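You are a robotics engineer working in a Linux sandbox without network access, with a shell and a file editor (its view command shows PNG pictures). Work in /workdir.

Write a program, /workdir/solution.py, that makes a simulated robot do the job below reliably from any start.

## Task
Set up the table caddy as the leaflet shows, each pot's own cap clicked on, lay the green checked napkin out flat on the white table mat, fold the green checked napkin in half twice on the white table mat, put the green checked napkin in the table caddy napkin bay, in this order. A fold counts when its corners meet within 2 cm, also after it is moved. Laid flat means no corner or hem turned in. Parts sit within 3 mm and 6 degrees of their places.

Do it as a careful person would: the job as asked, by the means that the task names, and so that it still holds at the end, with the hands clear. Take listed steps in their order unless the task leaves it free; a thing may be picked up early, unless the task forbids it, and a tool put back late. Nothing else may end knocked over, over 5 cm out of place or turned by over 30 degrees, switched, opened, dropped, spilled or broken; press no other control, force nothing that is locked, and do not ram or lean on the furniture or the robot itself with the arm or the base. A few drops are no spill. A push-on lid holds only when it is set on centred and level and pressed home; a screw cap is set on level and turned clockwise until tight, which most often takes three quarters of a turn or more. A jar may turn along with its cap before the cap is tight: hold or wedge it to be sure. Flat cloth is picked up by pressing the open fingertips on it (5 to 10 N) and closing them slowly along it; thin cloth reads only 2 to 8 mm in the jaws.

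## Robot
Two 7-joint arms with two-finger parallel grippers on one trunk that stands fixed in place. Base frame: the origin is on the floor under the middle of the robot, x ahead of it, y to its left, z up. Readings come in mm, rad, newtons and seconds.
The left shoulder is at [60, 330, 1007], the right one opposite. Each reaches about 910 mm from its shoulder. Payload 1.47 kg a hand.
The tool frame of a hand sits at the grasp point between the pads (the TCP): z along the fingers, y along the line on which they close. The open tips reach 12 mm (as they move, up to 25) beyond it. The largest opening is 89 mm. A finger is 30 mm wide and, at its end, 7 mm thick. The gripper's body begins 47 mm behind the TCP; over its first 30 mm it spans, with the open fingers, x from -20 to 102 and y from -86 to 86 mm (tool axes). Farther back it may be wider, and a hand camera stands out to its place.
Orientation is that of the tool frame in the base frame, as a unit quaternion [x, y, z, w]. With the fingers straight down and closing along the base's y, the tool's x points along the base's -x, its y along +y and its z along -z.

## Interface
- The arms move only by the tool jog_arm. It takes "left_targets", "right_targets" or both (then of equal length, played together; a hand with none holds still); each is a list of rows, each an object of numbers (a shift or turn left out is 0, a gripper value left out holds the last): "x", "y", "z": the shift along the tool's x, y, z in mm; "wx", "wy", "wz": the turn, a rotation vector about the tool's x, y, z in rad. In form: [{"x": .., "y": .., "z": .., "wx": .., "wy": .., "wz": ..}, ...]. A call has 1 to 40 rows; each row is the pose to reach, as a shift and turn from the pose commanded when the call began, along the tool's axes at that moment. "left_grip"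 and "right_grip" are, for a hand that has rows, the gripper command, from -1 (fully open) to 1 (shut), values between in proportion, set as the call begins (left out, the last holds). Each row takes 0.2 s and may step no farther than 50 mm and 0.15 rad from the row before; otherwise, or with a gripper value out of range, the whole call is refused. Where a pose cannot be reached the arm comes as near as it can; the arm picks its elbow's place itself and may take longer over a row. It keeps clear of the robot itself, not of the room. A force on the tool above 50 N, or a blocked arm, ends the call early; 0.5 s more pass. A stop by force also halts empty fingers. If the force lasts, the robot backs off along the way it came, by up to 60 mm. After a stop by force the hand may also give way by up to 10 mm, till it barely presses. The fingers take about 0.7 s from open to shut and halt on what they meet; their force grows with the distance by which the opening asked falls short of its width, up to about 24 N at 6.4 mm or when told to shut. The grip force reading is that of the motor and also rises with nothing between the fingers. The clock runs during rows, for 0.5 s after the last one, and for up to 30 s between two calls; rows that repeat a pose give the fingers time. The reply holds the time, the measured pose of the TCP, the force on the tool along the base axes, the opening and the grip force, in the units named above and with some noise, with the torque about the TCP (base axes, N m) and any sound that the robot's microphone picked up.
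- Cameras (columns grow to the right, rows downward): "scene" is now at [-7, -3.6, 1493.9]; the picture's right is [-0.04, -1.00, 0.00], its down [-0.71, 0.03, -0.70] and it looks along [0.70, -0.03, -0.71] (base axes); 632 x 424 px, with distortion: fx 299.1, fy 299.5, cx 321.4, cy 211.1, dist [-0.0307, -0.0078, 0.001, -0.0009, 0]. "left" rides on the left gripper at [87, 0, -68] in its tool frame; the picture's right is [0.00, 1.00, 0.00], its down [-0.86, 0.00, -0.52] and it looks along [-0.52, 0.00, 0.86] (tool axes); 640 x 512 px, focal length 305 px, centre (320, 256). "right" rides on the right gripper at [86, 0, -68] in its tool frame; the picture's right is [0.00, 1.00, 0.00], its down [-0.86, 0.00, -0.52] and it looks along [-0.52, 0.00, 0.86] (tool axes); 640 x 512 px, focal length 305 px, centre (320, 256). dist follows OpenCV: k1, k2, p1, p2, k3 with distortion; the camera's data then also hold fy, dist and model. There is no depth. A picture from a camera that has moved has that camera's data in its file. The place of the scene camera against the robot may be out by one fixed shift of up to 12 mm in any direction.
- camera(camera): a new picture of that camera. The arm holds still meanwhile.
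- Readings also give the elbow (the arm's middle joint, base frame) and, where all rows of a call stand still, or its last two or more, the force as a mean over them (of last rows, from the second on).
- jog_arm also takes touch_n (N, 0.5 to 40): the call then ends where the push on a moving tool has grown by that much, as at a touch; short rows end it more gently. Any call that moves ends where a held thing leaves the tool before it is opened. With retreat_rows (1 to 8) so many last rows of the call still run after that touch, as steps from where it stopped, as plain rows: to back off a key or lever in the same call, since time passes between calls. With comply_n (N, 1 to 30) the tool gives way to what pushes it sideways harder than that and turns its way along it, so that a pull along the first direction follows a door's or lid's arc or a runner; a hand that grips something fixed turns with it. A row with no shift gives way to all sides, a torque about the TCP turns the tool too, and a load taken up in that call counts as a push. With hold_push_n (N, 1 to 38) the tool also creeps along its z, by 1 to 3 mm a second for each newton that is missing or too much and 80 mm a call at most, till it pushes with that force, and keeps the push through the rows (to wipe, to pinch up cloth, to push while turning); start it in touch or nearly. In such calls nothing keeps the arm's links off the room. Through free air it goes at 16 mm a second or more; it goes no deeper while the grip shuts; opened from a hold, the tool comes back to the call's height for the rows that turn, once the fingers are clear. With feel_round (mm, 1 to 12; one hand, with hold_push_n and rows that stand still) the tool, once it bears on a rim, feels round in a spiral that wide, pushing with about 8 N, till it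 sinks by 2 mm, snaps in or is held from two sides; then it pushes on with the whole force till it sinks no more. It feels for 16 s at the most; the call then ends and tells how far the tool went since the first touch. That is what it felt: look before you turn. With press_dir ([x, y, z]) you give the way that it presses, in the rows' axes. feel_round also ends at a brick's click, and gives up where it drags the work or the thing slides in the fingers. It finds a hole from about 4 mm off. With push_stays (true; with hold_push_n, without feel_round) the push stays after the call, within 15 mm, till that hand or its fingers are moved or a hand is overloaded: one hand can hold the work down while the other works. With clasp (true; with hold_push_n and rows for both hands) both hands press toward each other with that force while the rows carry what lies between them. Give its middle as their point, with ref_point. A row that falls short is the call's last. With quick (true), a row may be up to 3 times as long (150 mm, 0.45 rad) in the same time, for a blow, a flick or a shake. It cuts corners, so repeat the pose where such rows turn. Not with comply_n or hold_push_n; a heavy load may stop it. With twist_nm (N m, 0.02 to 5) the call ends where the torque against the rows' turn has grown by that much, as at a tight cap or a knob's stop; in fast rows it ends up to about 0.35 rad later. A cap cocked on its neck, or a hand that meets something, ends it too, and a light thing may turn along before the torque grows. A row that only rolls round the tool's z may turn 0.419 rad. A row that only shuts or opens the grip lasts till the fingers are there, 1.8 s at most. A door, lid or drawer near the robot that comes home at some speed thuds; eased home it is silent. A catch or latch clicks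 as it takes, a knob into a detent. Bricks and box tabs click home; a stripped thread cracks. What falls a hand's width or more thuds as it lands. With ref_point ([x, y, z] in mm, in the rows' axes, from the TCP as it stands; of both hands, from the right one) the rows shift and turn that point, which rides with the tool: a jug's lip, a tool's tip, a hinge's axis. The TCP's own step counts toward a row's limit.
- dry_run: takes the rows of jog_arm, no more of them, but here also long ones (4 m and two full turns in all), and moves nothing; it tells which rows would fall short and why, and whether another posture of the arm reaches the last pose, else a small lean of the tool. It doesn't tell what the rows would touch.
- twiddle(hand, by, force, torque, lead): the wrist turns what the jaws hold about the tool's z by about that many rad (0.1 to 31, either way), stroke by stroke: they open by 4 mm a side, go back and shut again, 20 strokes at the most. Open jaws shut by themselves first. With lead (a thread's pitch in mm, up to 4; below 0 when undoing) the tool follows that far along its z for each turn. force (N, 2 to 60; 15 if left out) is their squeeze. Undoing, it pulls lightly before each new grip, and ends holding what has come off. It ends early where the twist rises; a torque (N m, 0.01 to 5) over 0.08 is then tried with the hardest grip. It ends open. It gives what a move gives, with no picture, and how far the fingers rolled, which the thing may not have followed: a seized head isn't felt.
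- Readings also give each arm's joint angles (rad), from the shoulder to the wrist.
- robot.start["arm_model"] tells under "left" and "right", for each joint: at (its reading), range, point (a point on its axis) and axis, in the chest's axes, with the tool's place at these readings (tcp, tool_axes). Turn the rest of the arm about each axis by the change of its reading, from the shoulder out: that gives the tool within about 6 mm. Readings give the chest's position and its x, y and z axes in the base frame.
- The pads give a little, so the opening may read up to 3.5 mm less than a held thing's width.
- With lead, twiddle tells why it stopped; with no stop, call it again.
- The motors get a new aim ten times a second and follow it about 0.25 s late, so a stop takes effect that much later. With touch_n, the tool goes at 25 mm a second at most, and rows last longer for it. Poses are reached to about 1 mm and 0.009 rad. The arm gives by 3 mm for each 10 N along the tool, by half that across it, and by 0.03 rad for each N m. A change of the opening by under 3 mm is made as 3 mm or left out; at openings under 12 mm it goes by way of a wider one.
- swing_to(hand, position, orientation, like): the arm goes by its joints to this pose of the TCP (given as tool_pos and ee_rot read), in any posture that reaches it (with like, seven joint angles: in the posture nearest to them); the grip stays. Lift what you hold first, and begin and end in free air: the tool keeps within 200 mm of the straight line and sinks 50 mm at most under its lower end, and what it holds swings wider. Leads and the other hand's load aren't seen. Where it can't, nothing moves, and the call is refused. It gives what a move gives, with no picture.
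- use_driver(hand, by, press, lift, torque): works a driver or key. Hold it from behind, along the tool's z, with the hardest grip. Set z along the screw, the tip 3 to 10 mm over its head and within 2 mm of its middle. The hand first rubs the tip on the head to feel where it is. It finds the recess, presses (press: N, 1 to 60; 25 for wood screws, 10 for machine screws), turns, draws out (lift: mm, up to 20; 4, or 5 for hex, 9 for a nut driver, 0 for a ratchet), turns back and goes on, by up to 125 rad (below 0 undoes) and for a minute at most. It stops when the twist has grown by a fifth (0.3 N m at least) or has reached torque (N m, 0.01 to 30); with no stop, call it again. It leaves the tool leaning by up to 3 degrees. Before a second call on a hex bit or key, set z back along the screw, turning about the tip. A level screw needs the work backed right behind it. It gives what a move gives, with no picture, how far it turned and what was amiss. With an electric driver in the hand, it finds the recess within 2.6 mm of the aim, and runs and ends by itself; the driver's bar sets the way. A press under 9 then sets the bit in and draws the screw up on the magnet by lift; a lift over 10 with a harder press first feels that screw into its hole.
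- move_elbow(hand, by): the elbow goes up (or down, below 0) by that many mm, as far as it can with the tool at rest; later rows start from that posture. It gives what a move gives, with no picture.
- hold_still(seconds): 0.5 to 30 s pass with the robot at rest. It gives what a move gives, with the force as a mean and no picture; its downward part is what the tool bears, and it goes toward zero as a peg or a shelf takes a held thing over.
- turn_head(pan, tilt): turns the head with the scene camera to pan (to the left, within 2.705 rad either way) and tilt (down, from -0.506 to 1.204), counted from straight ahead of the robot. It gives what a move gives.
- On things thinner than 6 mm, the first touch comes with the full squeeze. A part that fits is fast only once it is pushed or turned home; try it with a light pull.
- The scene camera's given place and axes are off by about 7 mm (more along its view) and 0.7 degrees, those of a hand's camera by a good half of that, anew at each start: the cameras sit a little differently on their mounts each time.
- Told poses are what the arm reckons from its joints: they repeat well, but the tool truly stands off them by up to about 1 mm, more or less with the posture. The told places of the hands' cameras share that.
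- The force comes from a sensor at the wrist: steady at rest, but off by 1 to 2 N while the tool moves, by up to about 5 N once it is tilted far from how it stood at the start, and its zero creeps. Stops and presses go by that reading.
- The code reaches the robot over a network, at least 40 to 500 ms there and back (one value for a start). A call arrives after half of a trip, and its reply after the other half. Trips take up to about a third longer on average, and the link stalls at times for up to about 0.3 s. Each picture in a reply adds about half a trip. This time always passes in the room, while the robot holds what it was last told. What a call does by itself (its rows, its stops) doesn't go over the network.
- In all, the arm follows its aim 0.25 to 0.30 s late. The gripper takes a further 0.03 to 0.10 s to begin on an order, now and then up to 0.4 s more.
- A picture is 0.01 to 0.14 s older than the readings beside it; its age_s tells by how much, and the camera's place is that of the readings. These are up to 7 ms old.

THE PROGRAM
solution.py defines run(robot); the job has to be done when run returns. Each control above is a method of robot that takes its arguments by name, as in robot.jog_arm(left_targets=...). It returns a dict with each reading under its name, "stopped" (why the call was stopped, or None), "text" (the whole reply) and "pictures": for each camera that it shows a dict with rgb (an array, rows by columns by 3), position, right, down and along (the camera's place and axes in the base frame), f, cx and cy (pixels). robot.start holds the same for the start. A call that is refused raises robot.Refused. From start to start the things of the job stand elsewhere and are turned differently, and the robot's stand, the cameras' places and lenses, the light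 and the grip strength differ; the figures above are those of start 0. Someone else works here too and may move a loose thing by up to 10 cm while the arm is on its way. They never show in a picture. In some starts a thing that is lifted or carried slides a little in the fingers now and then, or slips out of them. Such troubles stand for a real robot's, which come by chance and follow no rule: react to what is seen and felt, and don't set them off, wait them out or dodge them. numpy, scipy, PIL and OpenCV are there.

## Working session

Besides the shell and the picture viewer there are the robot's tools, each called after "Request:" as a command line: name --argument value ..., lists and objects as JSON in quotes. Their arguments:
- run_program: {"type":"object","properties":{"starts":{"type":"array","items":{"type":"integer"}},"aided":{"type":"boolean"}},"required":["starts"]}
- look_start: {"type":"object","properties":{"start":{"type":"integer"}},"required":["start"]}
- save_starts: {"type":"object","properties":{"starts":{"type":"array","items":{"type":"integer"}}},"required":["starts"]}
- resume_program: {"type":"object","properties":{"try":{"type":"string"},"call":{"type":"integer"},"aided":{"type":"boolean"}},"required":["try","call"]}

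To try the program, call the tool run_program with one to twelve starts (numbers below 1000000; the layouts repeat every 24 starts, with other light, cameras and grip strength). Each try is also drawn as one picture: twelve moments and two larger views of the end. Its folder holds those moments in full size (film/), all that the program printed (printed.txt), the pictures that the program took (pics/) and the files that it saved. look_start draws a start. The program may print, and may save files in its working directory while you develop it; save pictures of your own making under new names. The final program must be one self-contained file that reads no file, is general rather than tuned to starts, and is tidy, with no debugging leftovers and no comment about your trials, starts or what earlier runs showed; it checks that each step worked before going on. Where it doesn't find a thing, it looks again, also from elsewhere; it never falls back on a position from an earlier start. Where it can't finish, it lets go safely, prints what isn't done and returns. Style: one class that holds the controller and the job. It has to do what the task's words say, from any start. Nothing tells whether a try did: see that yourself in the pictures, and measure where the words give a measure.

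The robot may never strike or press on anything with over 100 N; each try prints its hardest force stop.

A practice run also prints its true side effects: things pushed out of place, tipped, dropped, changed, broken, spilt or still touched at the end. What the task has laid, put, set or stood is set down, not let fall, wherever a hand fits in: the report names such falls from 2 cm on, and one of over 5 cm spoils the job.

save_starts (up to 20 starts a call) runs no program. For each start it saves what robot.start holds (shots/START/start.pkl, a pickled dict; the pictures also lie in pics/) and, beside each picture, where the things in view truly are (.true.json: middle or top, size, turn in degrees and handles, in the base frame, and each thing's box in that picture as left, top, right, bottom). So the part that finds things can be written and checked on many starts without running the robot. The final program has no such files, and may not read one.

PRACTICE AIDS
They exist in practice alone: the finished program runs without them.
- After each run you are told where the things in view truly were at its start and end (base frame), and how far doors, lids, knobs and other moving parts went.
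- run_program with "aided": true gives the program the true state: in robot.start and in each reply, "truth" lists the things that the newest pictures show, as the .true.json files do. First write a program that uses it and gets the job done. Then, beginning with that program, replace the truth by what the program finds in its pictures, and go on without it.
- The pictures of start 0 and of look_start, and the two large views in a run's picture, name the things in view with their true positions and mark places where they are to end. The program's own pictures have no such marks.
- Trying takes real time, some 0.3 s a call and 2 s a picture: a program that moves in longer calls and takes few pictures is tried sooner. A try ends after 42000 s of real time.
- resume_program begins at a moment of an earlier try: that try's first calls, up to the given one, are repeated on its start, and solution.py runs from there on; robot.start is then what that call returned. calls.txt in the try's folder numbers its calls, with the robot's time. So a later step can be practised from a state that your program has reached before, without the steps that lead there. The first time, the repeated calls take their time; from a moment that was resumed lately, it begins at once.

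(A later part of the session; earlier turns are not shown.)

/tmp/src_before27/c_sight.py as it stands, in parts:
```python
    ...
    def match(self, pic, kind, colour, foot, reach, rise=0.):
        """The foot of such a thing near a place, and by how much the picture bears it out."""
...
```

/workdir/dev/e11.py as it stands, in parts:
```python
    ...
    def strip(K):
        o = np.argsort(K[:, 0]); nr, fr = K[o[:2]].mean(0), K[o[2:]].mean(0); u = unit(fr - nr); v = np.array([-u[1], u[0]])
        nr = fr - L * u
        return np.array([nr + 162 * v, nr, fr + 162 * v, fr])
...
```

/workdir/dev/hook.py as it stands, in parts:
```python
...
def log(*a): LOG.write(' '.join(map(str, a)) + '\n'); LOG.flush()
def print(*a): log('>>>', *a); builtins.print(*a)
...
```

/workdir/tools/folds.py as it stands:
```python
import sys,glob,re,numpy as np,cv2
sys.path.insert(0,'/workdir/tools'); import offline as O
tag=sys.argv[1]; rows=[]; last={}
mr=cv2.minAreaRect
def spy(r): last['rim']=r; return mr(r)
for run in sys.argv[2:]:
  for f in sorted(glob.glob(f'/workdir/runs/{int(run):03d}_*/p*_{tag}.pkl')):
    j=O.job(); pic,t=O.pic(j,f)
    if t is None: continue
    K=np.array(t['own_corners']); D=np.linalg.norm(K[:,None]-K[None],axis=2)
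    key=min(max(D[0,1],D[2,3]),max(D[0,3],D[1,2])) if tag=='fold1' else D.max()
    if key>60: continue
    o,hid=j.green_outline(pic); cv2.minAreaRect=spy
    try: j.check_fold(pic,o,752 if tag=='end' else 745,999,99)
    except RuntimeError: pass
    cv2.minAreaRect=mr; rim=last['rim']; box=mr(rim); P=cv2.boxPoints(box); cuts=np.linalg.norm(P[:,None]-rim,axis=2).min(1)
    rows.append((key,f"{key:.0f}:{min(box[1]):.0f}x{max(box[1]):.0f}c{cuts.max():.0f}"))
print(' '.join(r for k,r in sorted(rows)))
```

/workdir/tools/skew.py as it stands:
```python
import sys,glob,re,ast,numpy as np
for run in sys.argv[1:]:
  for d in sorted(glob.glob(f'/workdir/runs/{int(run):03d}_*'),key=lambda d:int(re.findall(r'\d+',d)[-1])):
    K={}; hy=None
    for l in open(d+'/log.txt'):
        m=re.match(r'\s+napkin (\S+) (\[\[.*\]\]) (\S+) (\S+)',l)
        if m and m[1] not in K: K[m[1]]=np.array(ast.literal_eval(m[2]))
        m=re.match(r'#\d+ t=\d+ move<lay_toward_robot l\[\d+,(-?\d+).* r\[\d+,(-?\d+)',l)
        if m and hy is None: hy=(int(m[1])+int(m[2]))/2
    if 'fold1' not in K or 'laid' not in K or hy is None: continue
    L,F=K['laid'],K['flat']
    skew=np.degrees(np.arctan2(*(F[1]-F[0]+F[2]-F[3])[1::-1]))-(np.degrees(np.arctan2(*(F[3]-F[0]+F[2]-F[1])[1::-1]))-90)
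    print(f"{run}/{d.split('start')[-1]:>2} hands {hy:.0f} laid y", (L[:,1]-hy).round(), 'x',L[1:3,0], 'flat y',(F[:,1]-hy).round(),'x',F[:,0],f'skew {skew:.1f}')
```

View /workdir/view/a.png

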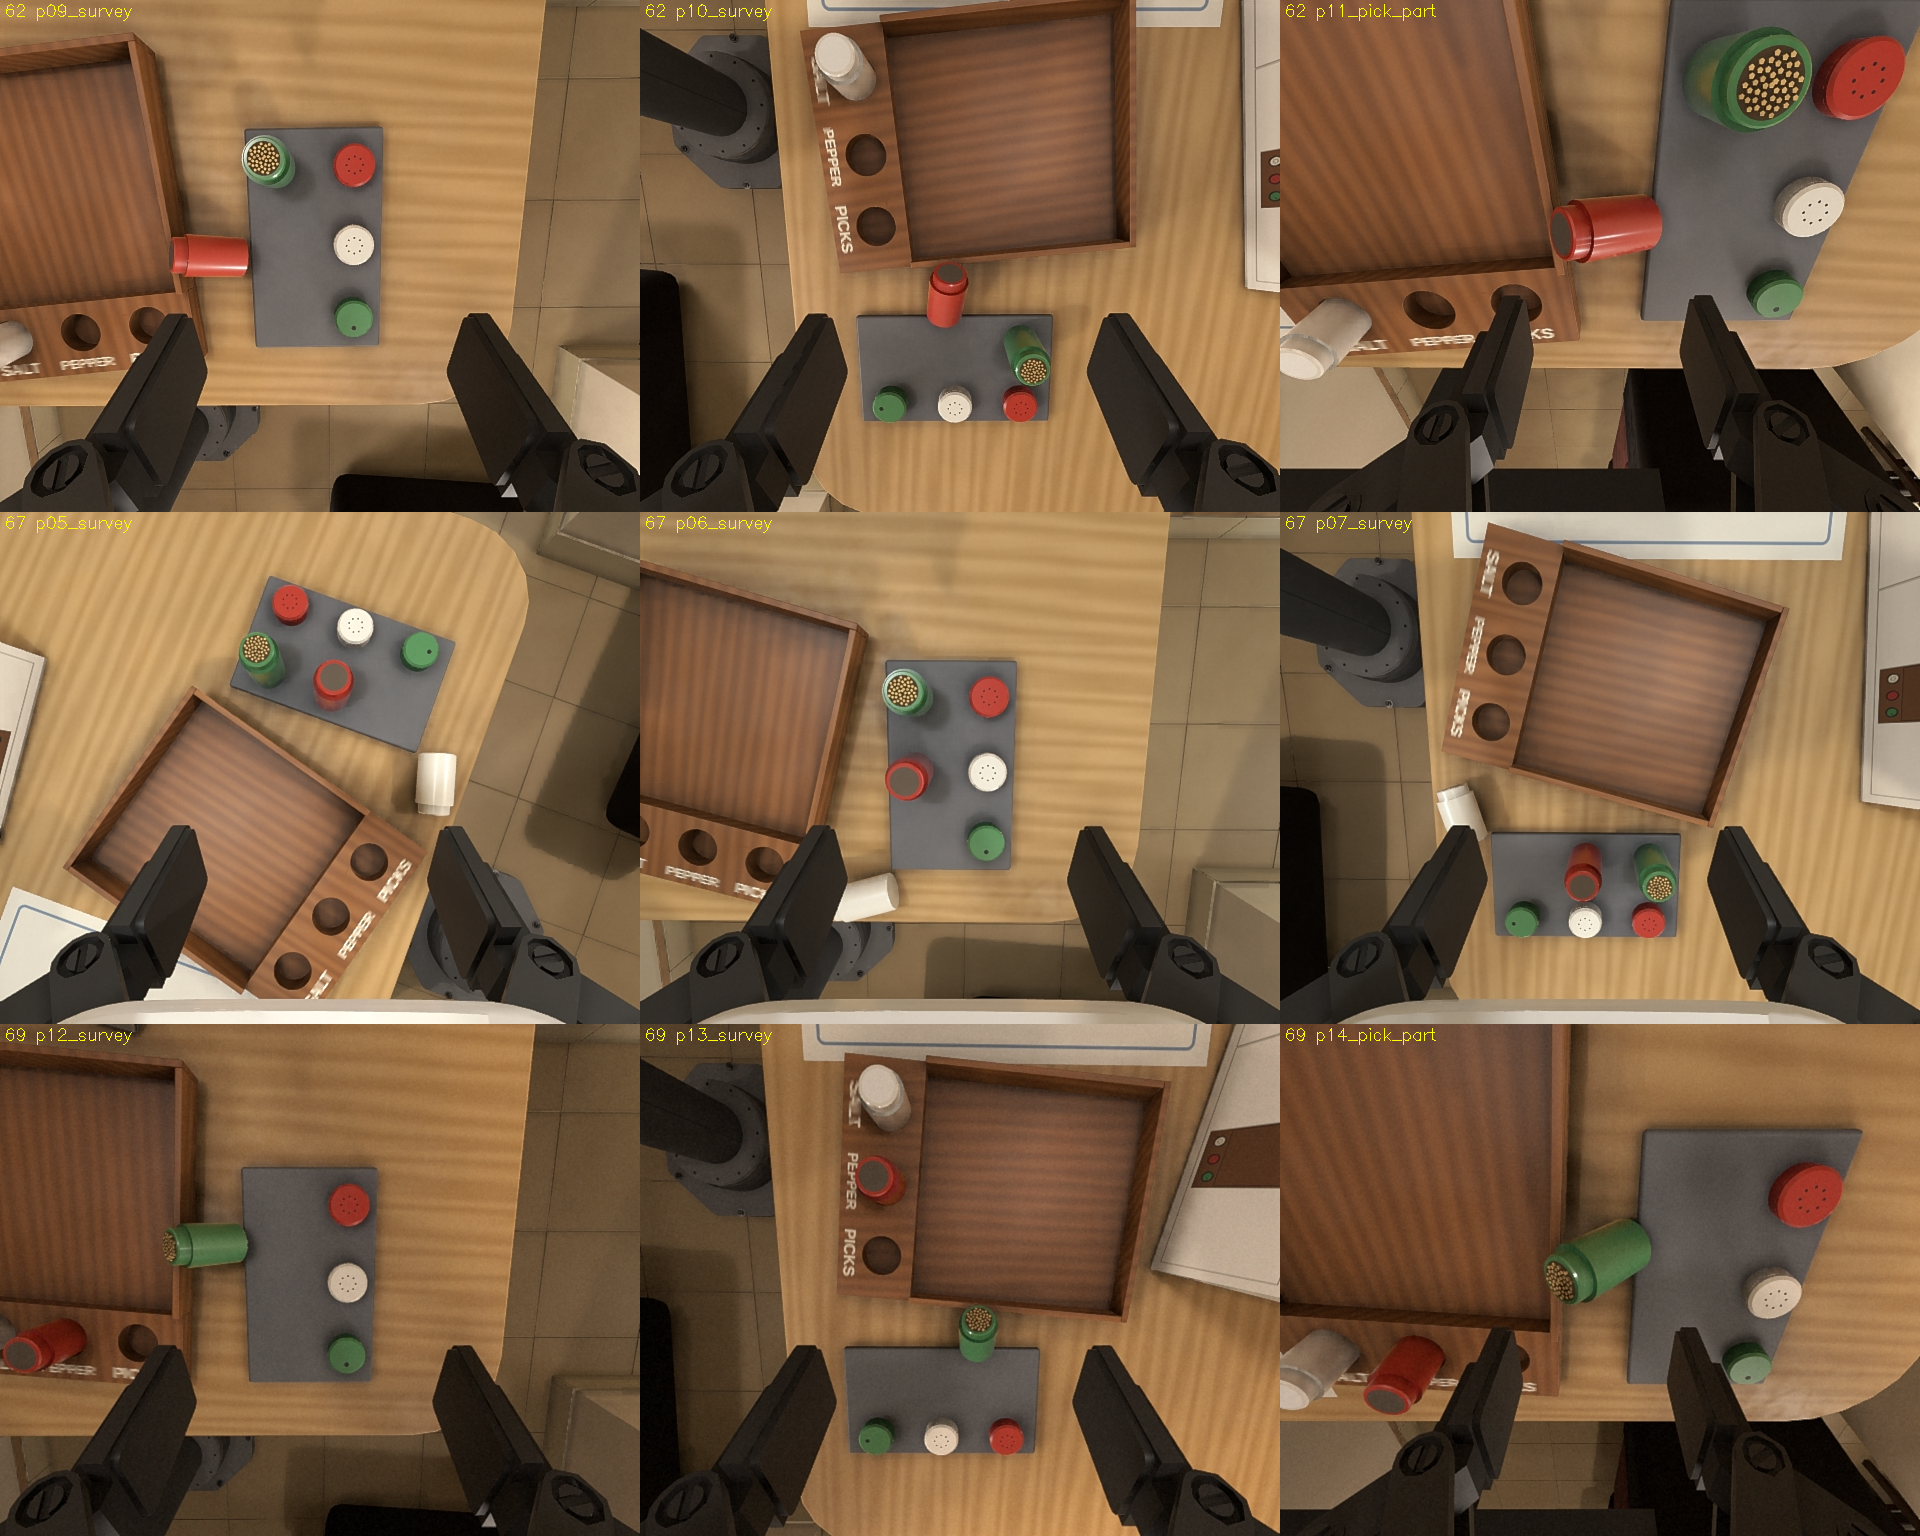

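```bash
cd /workdir && grep -H "left the tool" runs/*/log.txt | grep -v ">>>" | cut -c1-150 | sed 's/stopped in row/row/; s/the held.*//' ; echo; grep -l "left the tool" runs/*/calls.txt runs/*/printed.txt 2>/dev/null | tr '\n' ' '; echo; grep -h SHORT -B1 runs/031_start6[045]/log.txt | cut -c1-170; for s in 60 65 68 71; do echo == $s; grep -E "napkin (fold2|edge|end|put_in)|scoop" runs/031_start$s/log.txt | grep -E "napkin|shift" | cut -c1-150; done
```

```text
runs/010_start0/log.txt:   ! row 7 (right hand): 
runs/012_start1/log.txt:   ! row 12 (right hand): 
runs/012_start4/log.txt:   ! row 2 (right hand): 
runs/012_start9/log.txt:   ! row 1 (right hand): 
runs/015_start2/log.txt:   ! row 2 (right hand): 
runs/015_start2/log.txt:   ! row 2 (right hand): 
runs/015_start2/log.txt:   ! row 2 (right hand): 
runs/015_start3/log.txt:   ! row 2 (right hand): 
runs/015_start4/log.txt:   ! row 5 (right hand): 
runs/015_start7/log.txt:   ! row 1 (right hand): 
runs/015_start9/log.txt:   ! row 2 (right hand): 
runs/018_start2/log.txt:   ! row 2 (right hand): 
runs/018_start2/log.txt:   ! row 2 (right hand): 
runs/018_start2/log.txt:   ! row 3 (right hand): 
runs/021_start0/log.txt:#29 t=84 shift<drag l[832,47,807,0,35,0] w=88.8 Fz=-0.9 e=215 r[564,50,807,0,40,0] w=88.3 Fz=-0.2 e=-107 ! row 2 (r
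runs/023_start26/log.txt:#79 t=183 shift<rise l[833,47,807,0,35,0] w=88.8 Fz=-0.5 e=215 r[559,49,810,0,40,0] w=88.8 Fz=-0.1 e=-101 ! row 3 
runs/023_start29/log.txt:#79 t=186 shift<rise l[830,47,809,0,35,0] w=88.8 Fz=0.8 e=215 r[562,49,811,0,40,0] w=88.8 Fz=0.4 e=-107 ! row 3 (l
runs/024_start9/log.txt:#28 t=71 shift<stretch l[611,341,1050,30,-1,0] w=2.4 Fz=-0.5 e=326 r[609,-64,1051,10,7,4] w=0.0 Fz=-0.2 e=-269 ! stopped in ro
runs/025_start12/log.txt:#101 t=252 shift<rise r[572,48,812,180,0,0] w=75.2 Fz=0.0 e=-277 ! row 3 (right hand): 
runs/025_start13/log.txt:#101 t=286 shift<rise r[574,45,811,180,0,0] w=76.4 Fz=0.2 e=-278 ! row 3 (right hand): 
runs/025_start14/log.txt:#101 t=235 shift<rise r[575,48,811,180,0,0] w=75.5 Fz=-0.2 e=-280 ! row 3 (right hand): 
runs/025_start14/log.txt:#109 t=254 move<put_in_bay r[720,-85,986,6,8,4] w=0.0 Fz=-0.3 e=-214 ! row 21 (right hand): 
runs/025_start14/log.txt:RuntimeError: a move was stopped: row 21 (right hand): 
runs/025_start15/log.txt:#101 t=234 shift<rise r[552,46,812,180,0,0] w=75.9 Fz=0.2 e=-287 ! row 3 (right hand): 
runs/025_start16/log.txt:#101 t=229 shift<rise r[552,57,817,180,0,0] w=75.6 Fz=-0.6 e=-275 ! row 3 (right hand): 
runs/025_start17/log.txt:#101 t=244 shift<rise r[561,56,820,180,0,0] w=76.4 Fz=0.3 e=-267 ! row 3 (right hand): 
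runs/025_start18/log.txt:#101 t=237 shift<rise r[566,50,802,180,0,0] w=74.2 Fz=-0.4 e=-274 ! row 3 (right hand): 
runs/025_start19/log.txt:#101 t=240 shift<rise r[569,48,811,180,0,0] w=76.0 Fz=-0.5 e=-276 ! row 3 (right hand): 
runs/025_start20/log.txt:#101 t=274 shift<rise r[570,49,803,180,0,0] w=75.2 Fz=0.3 e=-280 ! row 3 (right hand): 
runs/025_start21/log.txt:#101 t=239 shift<rise r[548,49,812,180,0,0] w=76.0 Fz=0.2 e=-283 ! row 3 (right hand): 
runs/025_start22/log.txt:#101 t=246 shift<rise r[546,47,811,180,-1,0] w=74.8 Fz=-0.4 e=-283 ! row 3 (right hand): 
runs/025_start23/log.txt:#105 t=280 shift<rise r[551,45,811,180,0,0] w=76.0 Fz=-0.1 e=-288 ! row 3 (right hand): 
runs/026_start0/log.txt:#37 t=92 shift<pinch r[647,107,762,42,7,7] w=0.0 Fz=-0.1 e=-197 ! row 2 (right hand): 
runs/026_start2/log.txt:#101 t=246 shift<rise r[556,49,805,180,0,0] w=44.5 Fz=0.0 e=-282 ! row 3 (right hand): 
runs/026_start5/log.txt:#101 t=248 shift<rise r[553,48,802,180,0,0] w=44.3 Fz=0.2 e=-280 ! row 3 (right hand): 
runs/028_start13/log.txt:#26 t=60 move<carry r[651,-386,809,16,0,0] w=0.0 Fz=0.1 e=-349 ! row 4 (right hand): 
runs/028_start13/log.txt:#53 t=115 move<carry r[700,-404,810,19,2,0] w=0.0 Fz=-0.4 e=-357 ! row 5 (right hand): 
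runs/028_start14/log.txt:#297 t=579 shift<pinch l[720,254,762,14,0,0] w=0.0 Fz=0.3 e=299 ! row 2 (left hand): 
runs/028_start14/log.txt:#430 t=882 shift<stretch l[700,260,1085,90,13,-2] w=0.7 Fz=0.2 e=298 r[700,-40,1085,90,22,11] w=2.0 Fz=-1.0 e=-289 ! stopped 
runs/028_start14/log.txt:#504 t=1041 shift<pinch r[663,134,763,50,11,13] w=0.0 Fz=-0.7 e=-195 ! row 2 (right hand): 
runs/028_start15/log.txt:#218 t=412 shift<pinch l[628,227,765,-130,0,0] w=0.0 Fz=0.1 e=346 ! row 2 (left hand): 
runs/028_start16/log.txt:#147 t=272 move<trail l[640,54,1015,-52,13,-8] w=0.8 Fz=-0.2 e=291 ! row 11 (left hand): 
runs/028_start20/log.txt:#273 t=663 move<trail l[662,109,996,-64,10,-7] w=0.0 Fz=-1.1 e=304 ! row 9 (left hand): 
runs/028_start23/log.txt:#236 t=562 shift<pinch r[626,194,746,13,22,5] w=1.9 Fz=0.9 e=-134 ! row 1 (right hand): 
runs/031_start62/log.txt:#26 t=60 move<carry r[655,-368,809,31,0,0] w=0.0 Fz=0.0 e=-349 ! row 5 (right hand): 
runs/031_start67/log.txt:#14 t=35 move<carry r[605,-344,809,23,0,0] w=0.0 Fz=-0.2 e=-335 ! row 5 (right hand): 
runs/031_start69/log.txt:#38 t=80 move<carry r[683,-374,809,41,1,1] w=0.0 Fz=0.4 e=-360 ! row 7 (right hand): 

runs/025_start14/printed.txt runs/028_start13/printed.txt runs/028_start16/printed.txt runs/028_start20/printed.txt runs/031_start62/printed.txt runs/031_start67/printed.txt runs/031_start69/printed.txt 
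#60 t=111 shift<rise r[610,-191,842,87,0,0] w=0.0 Fz=-0.1 e=-322
   ! SHORT right 19 1 [-0.1  0.5  0.4  1.8 -0.2  1.  -1.2]
--
#77 t=140 shift<rise r[608,-257,842,88,0,0] w=0.0 Fz=-0.5 e=-341
   ! SHORT right 18 0 [-0.2  0.4  0.4  1.8 -0.2  0.9 -1.3]
--
#60 t=109 shift<rise r[651,-133,842,77,0,0] w=0.0 Fz=0.2 e=-297
   ! SHORT right 18 0 [ 0.1  0.6  0.3  1.5 -0.2  1.1 -0.9]
--
#77 t=136 shift<rise r[636,-198,842,78,0,0] w=0.0 Fz=0.0 e=-322
   ! SHORT right 18 1 [-0.1  0.5  0.3  1.7 -0.2  1.  -1. ]
--
#94 t=165 shift<rise r[624,-264,841,76,0,0] w=0.0 Fz=-0.3 e=-339
   ! SHORT right 20 1 [-0.1  0.4  0.3  1.8 -0.2  0.9 -1.1]
--
#161 t=308 shift<rise l[829,59,814,0,35,0] w=0.0 Fz=-1.2 e=225 r[562,58,822,0,0,25] w=0.0 Fz=-0.9 e=-240
   ! SHORT left 11 1 [ 0.4  1.  -0.   1.1 -0.4  0.5  0.7]
--
#60 t=104 shift<rise r[609,-131,842,75,0,0] w=0.0 Fz=-0.1 e=-299
   ! SHORT right 18 0 [ 0.1  0.5  0.3  1.7 -0.2  1.  -0.9]
--
#77 t=132 shift<rise r[593,-195,842,76,0,0] w=0.0 Fz=-0.4 e=-321
   ! SHORT right 19 1 [-0.   0.4  0.3  1.9 -0.2  0.9 -1. ]
== 60
   napkin edge2 [[495.0, -31.0, 740.0], [486.0, -34.0, 740.0], [821.0, -18.0, 741.0], [824.0, -16.0, 741.0]] 0.51 747.0
#178 t=356 shift<scoop l[522,112,761,90,50,0] w=1.9 Fz=0.6 e=115 r[519,-19,764,-82,48,18] w=1.9 Fz=0.6 e=-126
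   napkin fold2 [[828.0, -12.0, 743.0], [844.0, -11.0, 741.0], [821.0, -19.0, 741.0], [824.0, -17.0, 741.0]] 0.27 759.0
   napkin fold2 [[828.0, -12.0, 743.0], [844.0, -11.0, 741.0], [821.0, -19.0, 741.0], [824.0, -17.0, 741.0]] 0.27 759.0
   napkin edge [[649.0, -23.0, 743.0], [664.0, -22.0, 741.0], [641.0, -30.0, 741.0], [645.0, -28.0, 741.0]] 0.26 760.0
#196 t=397 shift<scoop r[519,50,765,98,48,18] w=13.3 Fz=0.7 e=-100
   napkin fold2 [[734.0, -15.0, 741.0], [729.0, 20.0, 741.0], [717.0, -19.0, 741.0], [703.0, -33.0, 741.0]] 0.28 763.0
== 65
   napkin edge2 [[491.0, -16.0, 736.0], [485.0, -20.0, 735.0], [817.0, -12.0, 743.0], [822.0, -11.0, 741.0]] 0.52 746.0
#178 t=344 shift<scoop l[522,124,761,90,50,0] w=10.9 Fz=0.2 e=125 r[519,-2,763,-83,49,18] w=1.9 Fz=1.9 e=-120
   napkin fold2 [[813.0, -13.0, 743.0], [835.0, -15.0, 741.0], [817.0, -12.0, 741.0], [821.0, -11.0, 741.0]] 0.27 758.0
   napkin edge [[634.0, -18.0, 743.0], [656.0, -19.0, 741.0], [638.0, -17.0, 741.0], [642.0, -16.0, 741.0]] 0.26 758.0
#194 t=383 shift<scoop r[520,61,764,97,48,18] w=3.5 Fz=1.8 e=-96
   napkin put_in_bay [[570.0, -29.0, 862.0], [573.0, -17.0, 853.0], [609.0, -17.0, 851.0], [609.0, -17.0, 856.0]] 0.08 1023.0
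   napkin end [[652.0, -137.0, 747.0], [653.0, -131.0, 747.0], [695.0, -134.0, 748.0], [696.0, -136.0, 749.0]] 0.25 792.0
== 68
   napkin edge2 [[494.0, -31.0, 737.0], [489.0, -32.0, 735.0], [821.0, -25.0, 745.0], [825.0, -22.0, 741.0]] 0.51 747.0
#178 t=340 shift<scoop l[522,112,761,90,50,0] w=2.0 Fz=-0.7 e=115 r[519,-16,764,-83,49,18] w=2.0 Fz=-0.2 e=-125
   napkin fold2 [[824.0, -24.0, 743.0], [838.0, -16.0, 745.0], [820.0, -25.0, 742.0], [824.0, -22.0, 741.0]] 0.26 761.0
   napkin fold2 [[824.0, -24.0, 743.0], [838.0, -16.0, 745.0], [820.0, -25.0, 742.0], [824.0, -22.0, 741.0]] 0.26 761.0
   napkin edge [[643.0, -29.0, 743.0], [656.0, -22.0, 745.0], [639.0, -31.0, 742.0], [643.0, -27.0, 741.0]] 0.26 758.0
#196 t=380 shift<scoop r[519,49,764,97,49,18] w=2.8 Fz=0.1 e=-100
   napkin fold2 [[698.0, -23.0, 744.0], [723.0, -22.0, 744.0], [717.0, -25.0, 741.0], [699.0, -28.0, 741.0]] 0.25 778.0
   napkin edge [[636.0, -29.0, 748.0], [658.0, -30.0, 745.0], [653.0, -31.0, 742.0], [636.0, -35.0, 741.0]] 0.26 760.0
#212 t=415 shift<scoop r[519,48,764,97,49,18] w=2.8 Fz=-0.2 e=-98
   napkin put_in_bay [[610.0, -43.0, 861.0], [616.0, -42.0, 845.0], [611.0, -34.0, 848.0], [617.0, -25.0, 858.0]] 0.06 1022.0
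   napkin end [[700.0, -150.0, 747.0], [708.0, -138.0, 747.0], [705.0, -137.0, 748.0], [704.0, -147.0, 749.0]] 0.27 759.0
== 71
   napkin edge2 [[490.0, -32.0, 731.0], [487.0, -32.0, 730.0], [815.0, -27.0, 741.0], [818.0, -26.0, 741.0]] 0.5 751.0
#182 t=422 shift<scoop l[522,110,761,90,50,0] w=1.9 Fz=0.1 e=122 r[519,-15,764,-82,48,18] w=1.9 Fz=-0.8 e=-123
   napkin fold2 [[827.0, -28.0, 743.0], [838.0, -24.0, 744.0], [828.0, -23.0, 741.0], [831.0, -22.0, 741.0]] 0.26 754.0
   napkin edge [[651.0, -19.0, 743.0], [662.0, -16.0, 744.0], [654.0, -14.0, 741.0], [656.0, -13.0, 741.0]] 0.27 754.0
#198 t=470 shift<scoop r[519,56,765,97,49,18] w=3.6 Fz=-0.4 e=-99
   napkin put_in_bay [[570.0, -113.0, 848.0], [564.0, -115.0, 842.0], [579.0, -94.0, 841.0], [574.0, -95.0, 843.0]] 0.07 1024.0
   napkin end [[670.0, -188.0, 747.0], [673.0, -176.0, 747.0], [684.0, -175.0, 751.0], [682.0, -177.0, 751.0]] 0.27 763.0
```

```bash
cd /workdir && python3 tools/multi.py 31_60_61_64_65_66_68_70_71 4 1.9 630,860,-70,170 'fold2^' && cp view/a.png view/b.png && python3 tools/folds.py fold1 31; python3 tools/folds.py fold2 31; python3 tools/folds.py end 31; python3 tools/multi.py 31_63_61 2 1.6 540,800,-130,320 fold1
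```

```text
3:166x330c13 6:169x330c6 6:170x337c10 7:169x333c7 8:172x335c8 8:168x334c7 9:171x333c8 9:170x332c7 9:186x332c17
7:167x171c6 7:168x169c7 8:170x173c9 12:169x170c6 14:169x170c6 20:172x174c12 20:172x174c13 22:169x172c9 24:170x172c11 24:170x174c15 25:165x174c11 59:174x188c24
9:171x174c8 10:172x178c9 12:172x173c8 14:175x179c11 17:172x178c10 20:172x180c10 44:167x174c26
```

View /workdir/view/b.png

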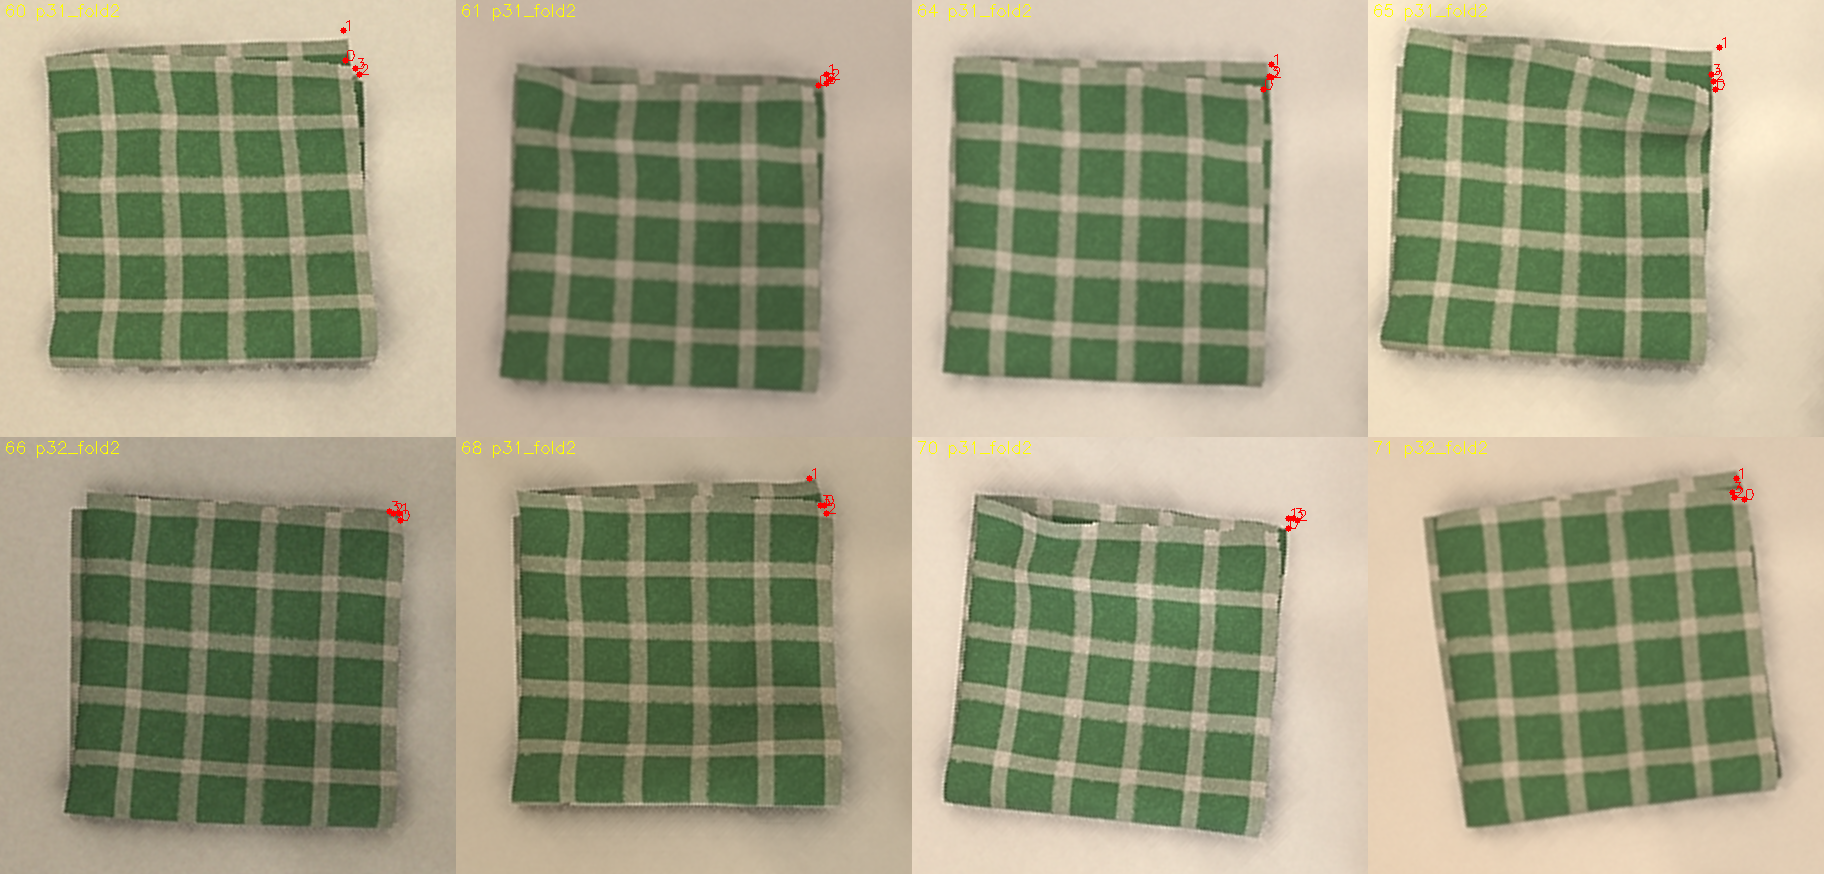

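View /workdir/view/a.png

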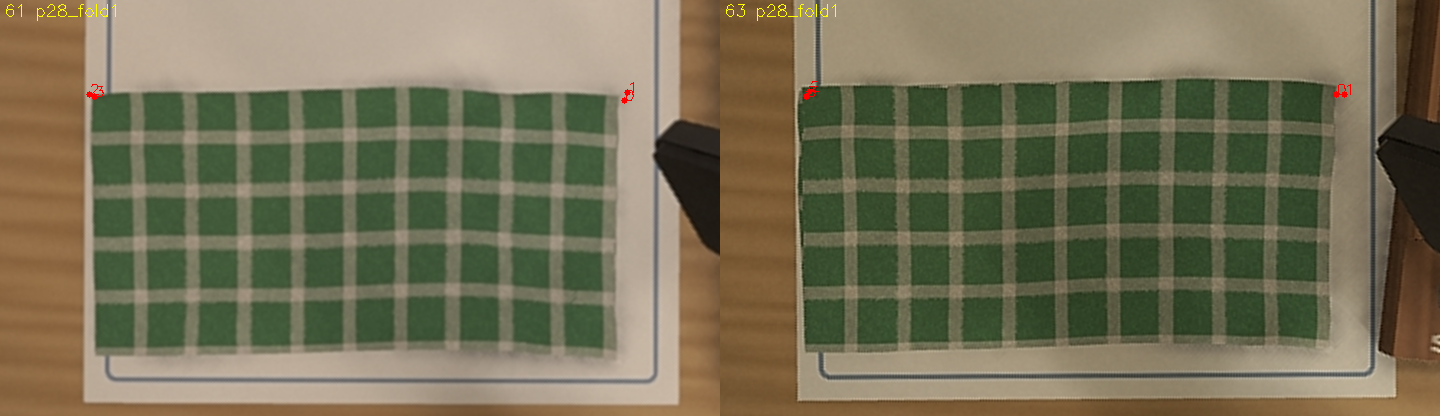

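```bash
cd /workdir && python3 tools/skew.py 31; for s in 60 61 64; do grep -E "move<(hover|drag)" runs/031_start$s/log.txt | grep "14,4" | cut -c1-150; done;  python3 tools/multi.py 31_60_64_65_61_70_71 3 1.2 500,950,-130,320 'flat'
```

```text
31/60 hands 95 laid y [-169. -188.  144.  154.] x [781. 788.] flat y [-172. -180.  150.  157.] x [551. 883. 884. 547.] skew -1.5
31/61 hands 96 laid y [-166. -180.  150.  156.] x [780. 784.] flat y [-176. -180.  148.  154.] x [554. 885. 887. 552.] skew -0.8
31/63 hands 91 laid y [-173. -187.  142.  149.] x [777. 785.] flat y [-171. -173.  154.  158.] x [555. 884. 886. 551.] skew -0.7
31/64 hands 106 laid y [-161. -181.  154.  154.] x [776. 776.] flat y [-170. -182.  150.  156.] x [552. 883. 885. 550.] skew -1.5
31/65 hands 110 laid y [-168. -188.  140.  156.] x [779. 785.] flat y [-170. -176.  148.  160.] x [555. 888. 886. 551.] skew -2.0
31/66 hands 88 laid y [-172. -188.  144.  154.] x [779. 787.] flat y [-170. -172.  154.  162.] x [551. 883. 884. 547.] skew -1.0
31/68 hands 96 laid y [-167. -182.  147.  156.] x [778. 782.] flat y [-173. -180.  146.  156.] x [551. 882. 886. 549.] skew -1.3
31/70 hands 91 laid y [-176. -187.  144.  143.] x [776. 777.] flat y [-168. -171.  153.  161.] x [553. 885. 888. 553.] skew -0.7
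31/71 hands 88 laid y [-174. -170.  156.  146.] x [776. 758.] flat y [-164. -166.  156.  164.] x [554. 887. 886. 552.] skew -1.1
#134 t=256 move<hover l[761,209,766,14,44,10] w=0.0 Fz=0.7 e=174 r[758,-58,766,14,44,11] w=0.0 Fz=0.7 e=-197
#138 t=264 move<drag l[860,217,751,14,44,11] w=0.0 Fz=4.9 e=228 r[860,-52,752,14,44,11] w=0.0 Fz=5.4 e=-229
#132 t=308 move<hover l[758,218,767,14,46,11] w=0.0 Fz=0.4 e=163 r[754,-46,767,14,45,12] w=0.0 Fz=0.1 e=-186
#136 t=316 move<drag l[862,218,752,14,45,11] w=0.0 Fz=5.3 e=221 r[861,-47,752,14,45,11] w=0.0 Fz=5.7 e=-224
#134 t=249 move<hover l[751,231,766,14,46,11] w=0.0 Fz=-0.4 e=165 r[751,-41,766,14,46,12] w=0.0 Fz=0.5 e=-180
#138 t=256 move<drag l[860,230,754,14,46,11] w=0.0 Fz=5.8 e=223 r[859,-43,752,14,46,12] w=0.0 Fz=5.3 e=-224
```

View /workdir/view/a.png

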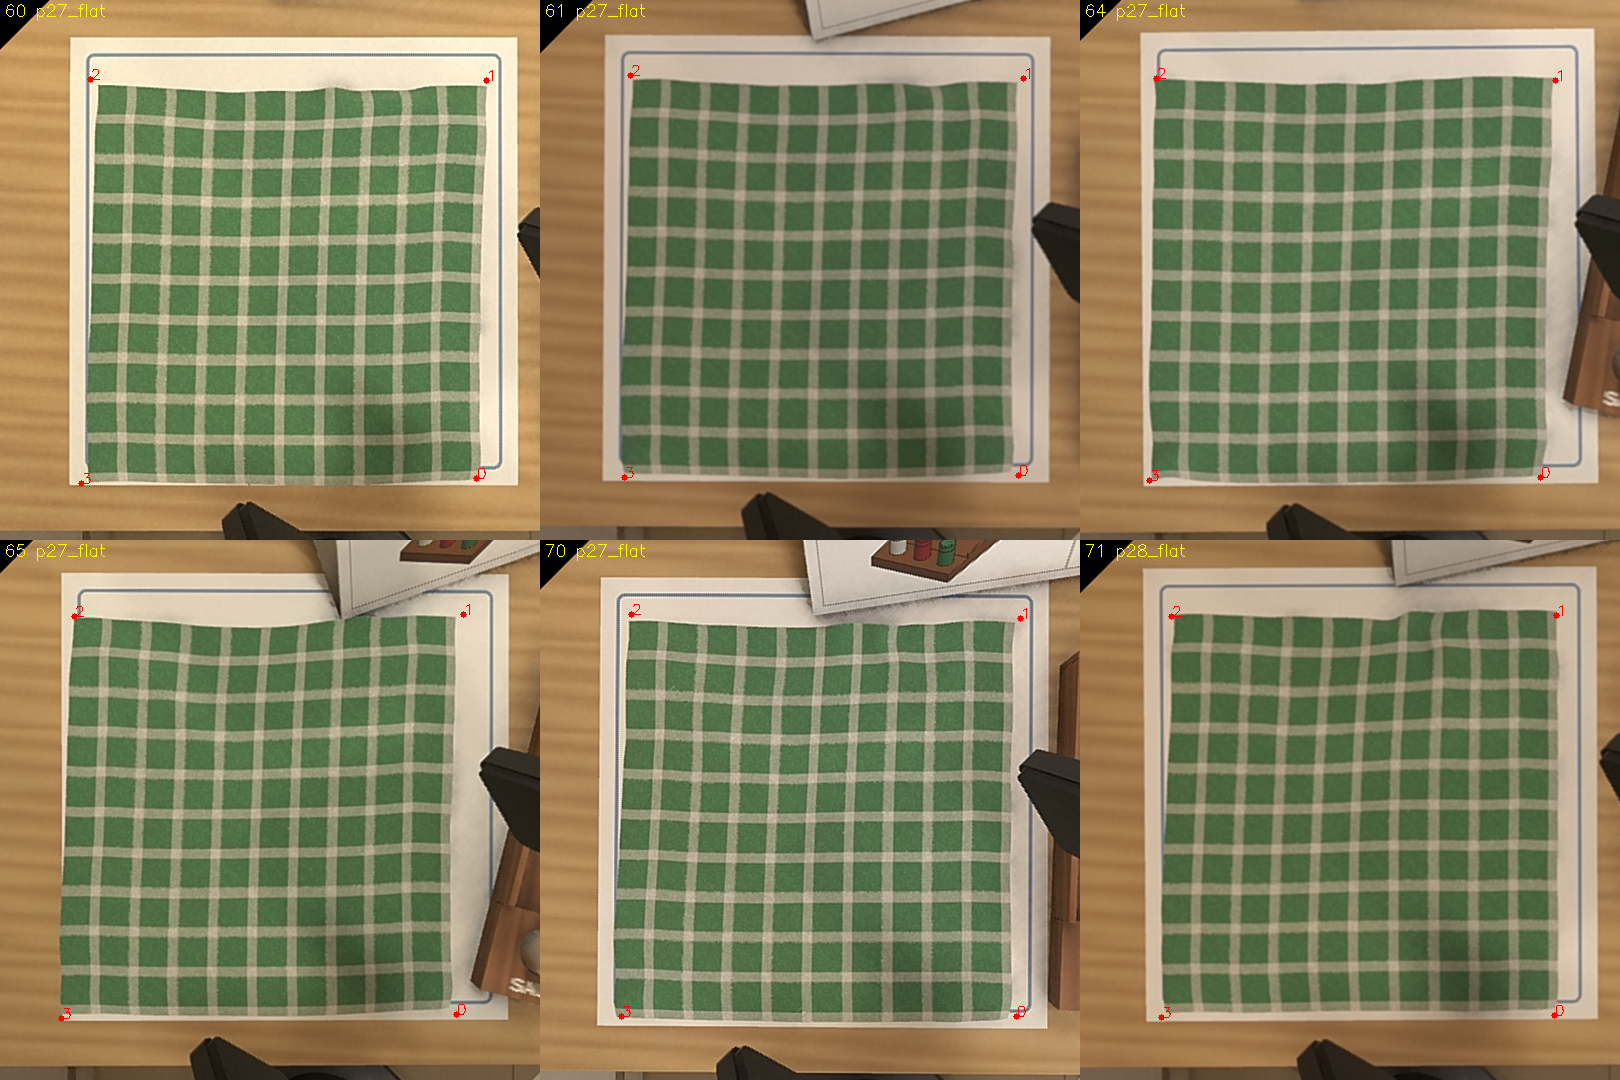

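```bash
cd /workdir && cat > tools/tab.py <<'E'
import sys,glob,re,ast,numpy as np
rows=[]
for run in sys.argv[1:]:
  for d in sorted(glob.glob(f'/workdir/runs/{int(run):03d}_*'),key=lambda d:int(re.findall(r'\d+',d)[-1])):
    K={}; H=[]; W=[]; C=None
    for l in open(d+'/log.txt'):
        m=re.match(r'\s+napkin (\S+) (\[\[.*\]\]) (\S+) (\S+)',l)
        if m and m[1] not in K: K[m[1]]=np.array(ast.literal_eval(m[2])); K[m[1]+'z']=float(m[4])
        if 'CORNERS' in l and 'edge2' in K and C is None: C=np.array(ast.literal_eval(l.split('CORNERS')[1].strip()))
        if 'edge2' in K and 'fold2' not in K:
            m=re.match(r'#\d+ t=\d+ (shift<scoop|move<fold_again|move<fold)\S* l(\[.*?\]) w=(\S+).* r(\[.*?\]) w=(\S+)',l)
            if m: H.append((m[1],ast.literal_eval(m[2]),float(m[3]),ast.literal_eval(m[4]),float(m[5])))
    if 'fold2' not in K or len(H)<2: continue
    A,B=K['edge2'],K['fold2']
    if abs(A[0,0]-A[1,0])>30: continue
    g,r=H[0],H[1]
    rows.append((B[1,0]-B[2,0],f"{run}/{d.split('start')[-1]:>2} near c0 {A[0,0]:.0f},{A[0,2]:.0f} c1 {A[1,0]:.0f},{A[1,2]:.0f} far c2 {A[2,0]:.0f} c3 {A[3,0]:.0f} seen {C[1,0,0]},{C[1,1,0]} grip {g[3][0]} w {g[2]:4.1f},{g[4]:4.1f} rel {r[3][0]},{r[3][2]} lean {r[3][4]} w {r[2]},{r[4]} | c0-rel {B[0,0]-r[3][0]:.0f} c1-rel {B[1,0]-r[3][0]:.0f} | c0-c3 {B[0,0]-B[3,0]:3.0f} c1-c2 {B[1,0]-B[2,0]:3.0f} dy {B[0,1]-B[3,1]:3.0f} z{K['fold2z']:.0f}"))
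for k,r in sorted(rows): print(r)
E
python3 tools/tab.py 26 28 29 31
```

```text
Traceback (most recent call last):
  File "/workdir/tools/tab.py", line 9, in <module>
    if 'CORNERS' in l and 'edge2' in K and C is None: C=np.array(ast.literal_eval(l.split('CORNERS')[1].strip()))
                                                                 ~~~~~~~~~~~~~~~~^^^^^^^^^^^^^^^^^^^^^^^^^^^^^^^
ValueError: malformed node or string on line 1: <ast.Subscript object at 0x7f3a69602c90>
```

```bash
cd /workdir && sed -i "s/C=np.array(ast.literal_eval(l.split('CORNERS')\[1\].strip()))/C=np.array([int(float(v)) for v in re.findall(r'-?[\\\\d.]+',l)][:8]).reshape(2,2,2)/" tools/tab.py && python3 tools/tab.py 26 28 29 31
```

```text
28/21 near c0 489,734 c1 486,738 far c2 819 c3 820 seen 819,816 grip 517 w  2.0, 2.0 rel 785,761 lean 20 w 2.0,2.0 | c0-rel 21 c1-rel 22 | c0-c3 -13 c1-c2 -10 dy   1 z757
28/14 near c0 489,734 c1 485,736 far c2 817 c3 819 seen 818,818 grip 517 w  2.0, 2.0 rel 787,760 lean 21 w 2.0,2.0 | c0-rel 24 c1-rel 23 | c0-c3  -8 c1-c2  -6 dy  -2 z761
28/17 near c0 491,731 c1 487,736 far c2 820 c3 821 seen 820,821 grip 522 w  2.4, 2.0 rel 788,760 lean 23 w 2.4,2.0 | c0-rel 24 c1-rel 24 | c0-c3  -8 c1-c2  -6 dy   7 z754
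26/ 9 near c0 494,731 c1 502,739 far c2 817 c3 821 seen 820,820 grip 519 w  2.0, 2.0 rel 791,760 lean 21 w 2.0,2.0 | c0-rel 25 c1-rel 23 | c0-c3  -6 c1-c2  -4 dy   4 z765
26/11 near c0 489,733 c1 486,734 far c2 817 c3 821 seen 809,813 grip 517 w  1.9, 1.9 rel 783,761 lean 20 w 1.9,1.9 | c0-rel 26 c1-rel 30 | c0-c3 -12 c1-c2  -4 dy   1 z754
28/22 near c0 490,733 c1 487,744 far c2 820 c3 819 seen 821,816 grip 517 w  2.4, 2.0 rel 785,761 lean 20 w 2.0,2.0 | c0-rel 26 c1-rel 32 | c0-c3  -7 c1-c2  -1 dy   2 z754
29/59 near c0 493,738 c1 486,739 far c2 821 c3 825 seen 820,821 grip 518 w  2.1, 2.1 rel 785,760 lean 20 w 2.1,2.1 | c0-rel 25 c1-rel 39 | c0-c3 -17 c1-c2   0 dy   1 z757
31/66 near c0 492,733 c1 487,737 far c2 820 c3 821 seen 820,820 grip 520 w  1.9, 1.9 rel 791,760 lean 21 w 1.9,1.9 | c0-rel 25 c1-rel 29 | c0-c3  -5 c1-c2   0 dy  -6 z756
26/ 0 near c0 486,732 c1 484,739 far c2 819 c3 818 seen 822,818 grip 519 w  2.4, 1.9 rel 789,760 lean 20 w 2.4,1.9 | c0-rel 32 c1-rel 30 | c0-c3   3 c1-c2   1 dy   1 z759
31/70 near c0 491,735 c1 485,738 far c2 819 c3 819 seen 821,817 grip 517 w  2.2, 2.2 rel 789,761 lean 21 w 2.2,2.2 | c0-rel 23 c1-rel 28 | c0-c3  -5 c1-c2   1 dy   3 z758
26/10 near c0 492,736 c1 488,739 far c2 819 c3 822 seen 820,821 grip 520 w  2.1, 2.1 rel 792,760 lean 23 w 2.1,2.1 | c0-rel 22 c1-rel 27 | c0-c3  -6 c1-c2   2 dy  -1 z754
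28/20 near c0 491,735 c1 486,737 far c2 817 c3 821 seen 820,817 grip 518 w  1.9, 1.9 rel 785,760 lean 21 w 1.9,1.9 | c0-rel 28 c1-rel 39 | c0-c3 -11 c1-c2   2 dy  -2 z755
26/ 5 near c0 490,735 c1 489,736 far c2 820 c3 821 seen 820,819 grip 520 w  2.3, 2.1 rel 790,760 lean 22 w 2.1,2.1 | c0-rel 26 c1-rel 32 | c0-c3  -4 c1-c2   3 dy   1 z753
28/12 near c0 489,734 c1 484,734 far c2 815 c3 819 seen 819,820 grip 518 w  2.0, 2.0 rel 788,761 lean 21 w 2.0,2.0 | c0-rel 24 c1-rel 28 | c0-c3  -5 c1-c2   3 dy   4 z755
28/15 near c0 493,739 c1 488,747 far c2 821 c3 823 seen 815,823 grip 518 w  2.3, 2.1 rel 791,761 lean 24 w 2.3,2.1 | c0-rel 26 c1-rel 34 | c0-c3  -8 c1-c2   3 dy   0 z762
31/61 near c0 488,734 c1 484,734 far c2 818 c3 816 seen 814,817 grip 519 w  2.1, 2.1 rel 788,760 lean 22 w 2.1,2.1 | c0-rel 27 c1-rel 33 | c0-c3  -1 c1-c2   3 dy   4 z757
26/ 3 near c0 489,736 c1 485,738 far c2 816 c3 821 seen 811,816 grip 518 w 12.5, 1.9 rel 787,762 lean 22 w 12.0,1.9 | c0-rel 25 c1-rel 34 | c0-c3  -9 c1-c2   5 dy  -1 z765
28/19 near c0 491,737 c1 485,738 far c2 820 c3 821 seen 819,820 grip 518 w 11.6, 2.0 rel 788,760 lean 21 w 11.6,2.0 | c0-rel 27 c1-rel 37 | c0-c3  -6 c1-c2   5 dy   4 z766
28/13 near c0 491,735 c1 484,739 far c2 818 c3 821 seen 825,821 grip 520 w  2.0, 2.0 rel 790,761 lean 21 w 2.4,2.0 | c0-rel 28 c1-rel 36 | c0-c3  -4 c1-c2   7 dy  -4 z754
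31/64 near c0 491,735 c1 483,736 far c2 819 c3 820 seen 819,817 grip 519 w 10.0, 2.0 rel 787,761 lean 23 w 10.4,2.0 | c0-rel 26 c1-rel 39 | c0-c3  -7 c1-c2   7 dy   3 z753
26/ 8 near c0 490,734 c1 487,733 far c2 817 c3 820 seen 819,820 grip 518 w  2.0, 2.0 rel 791,760 lean 22 w 2.0,2.0 | c0-rel 29 c1-rel 39 | c0-c3  -3 c1-c2  10 dy   2 z753
31/71 near c0 490,731 c1 487,730 far c2 815 c3 818 seen 817,818 grip 519 w  1.9, 1.9 rel 790,763 lean 22 w 1.9,1.9 | c0-rel 37 c1-rel 48 | c0-c3  -4 c1-c2  10 dy  -6 z754
29/51 near c0 492,737 c1 484,737 far c2 818 c3 822 seen 821,818 grip 518 w  2.4, 2.0 rel 789,761 lean 22 w 2.4,2.0 | c0-rel 29 c1-rel 41 | c0-c3  -5 c1-c2  12 dy   0 z764
26/ 1 near c0 493,733 c1 491,732 far c2 819 c3 824 seen 818,819 grip 518 w  2.0, 2.0 rel 791,760 lean 21 w 2.0,2.0 | c0-rel 27 c1-rel 39 | c0-c3  -5 c1-c2  13 dy  13 z762
26/ 6 near c0 491,736 c1 484,737 far c2 816 c3 821 seen 819,819 grip 519 w  2.0, 2.0 rel 790,762 lean 22 w 2.0,2.0 | c0-rel 29 c1-rel 40 | c0-c3  -3 c1-c2  13 dy   0 z764
29/55 near c0 494,741 c1 486,741 far c2 821 c3 825 seen 820,822 grip 518 w  2.2, 2.2 rel 793,759 lean 25 w 2.2,2.2 | c0-rel 24 c1-rel 43 | c0-c3 -10 c1-c2  14 dy   5 z765
26/ 4 near c0 495,740 c1 488,741 far c2 821 c3 827 seen 817,823 grip 517 w  2.0, 2.0 rel 794,760 lean 24 w 2.0,2.0 | c0-rel 26 c1-rel 39 | c0-c3  -3 c1-c2  16 dy  13 z767
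31/65 near c0 491,736 c1 485,735 far c2 817 c3 822 seen 818,820 grip 519 w 10.9, 1.9 rel 790,760 lean 23 w 2.4,1.9 | c0-rel 23 c1-rel 45 | c0-c3  -8 c1-c2  18 dy  -2 z758
31/68 near c0 494,737 c1 489,735 far c2 821 c3 825 seen 817,825 grip 519 w  2.0, 2.0 rel 796,760 lean 24 w 2.0,2.0 | c0-rel 28 c1-rel 42 | c0-c3   0 c1-c2  18 dy  -2 z761
26/ 2 near c0 492,731 c1 488,731 far c2 813 c3 819 seen 816,818 grip 517 w  2.0, 2.0 rel 789,760 lean 21 w 2.0,2.0 | c0-rel 27 c1-rel 41 | c0-c3  -1 c1-c2  19 dy  10 z767
26/ 7 near c0 491,736 c1 484,738 far c2 818 c3 822 seen 815,821 grip 519 w 11.1, 2.1 rel 792,760 lean 25 w 11.1,2.1 | c0-rel 32 c1-rel 43 | c0-c3   3 c1-c2  19 dy  11 z764
31/60 near c0 495,740 c1 486,740 far c2 821 c3 824 seen 815,823 grip 519 w  1.9, 1.9 rel 794,759 lean 24 w 1.9,1.9 | c0-rel 34 c1-rel 50 | c0-c3   4 c1-c2  23 dy   5 z759
```

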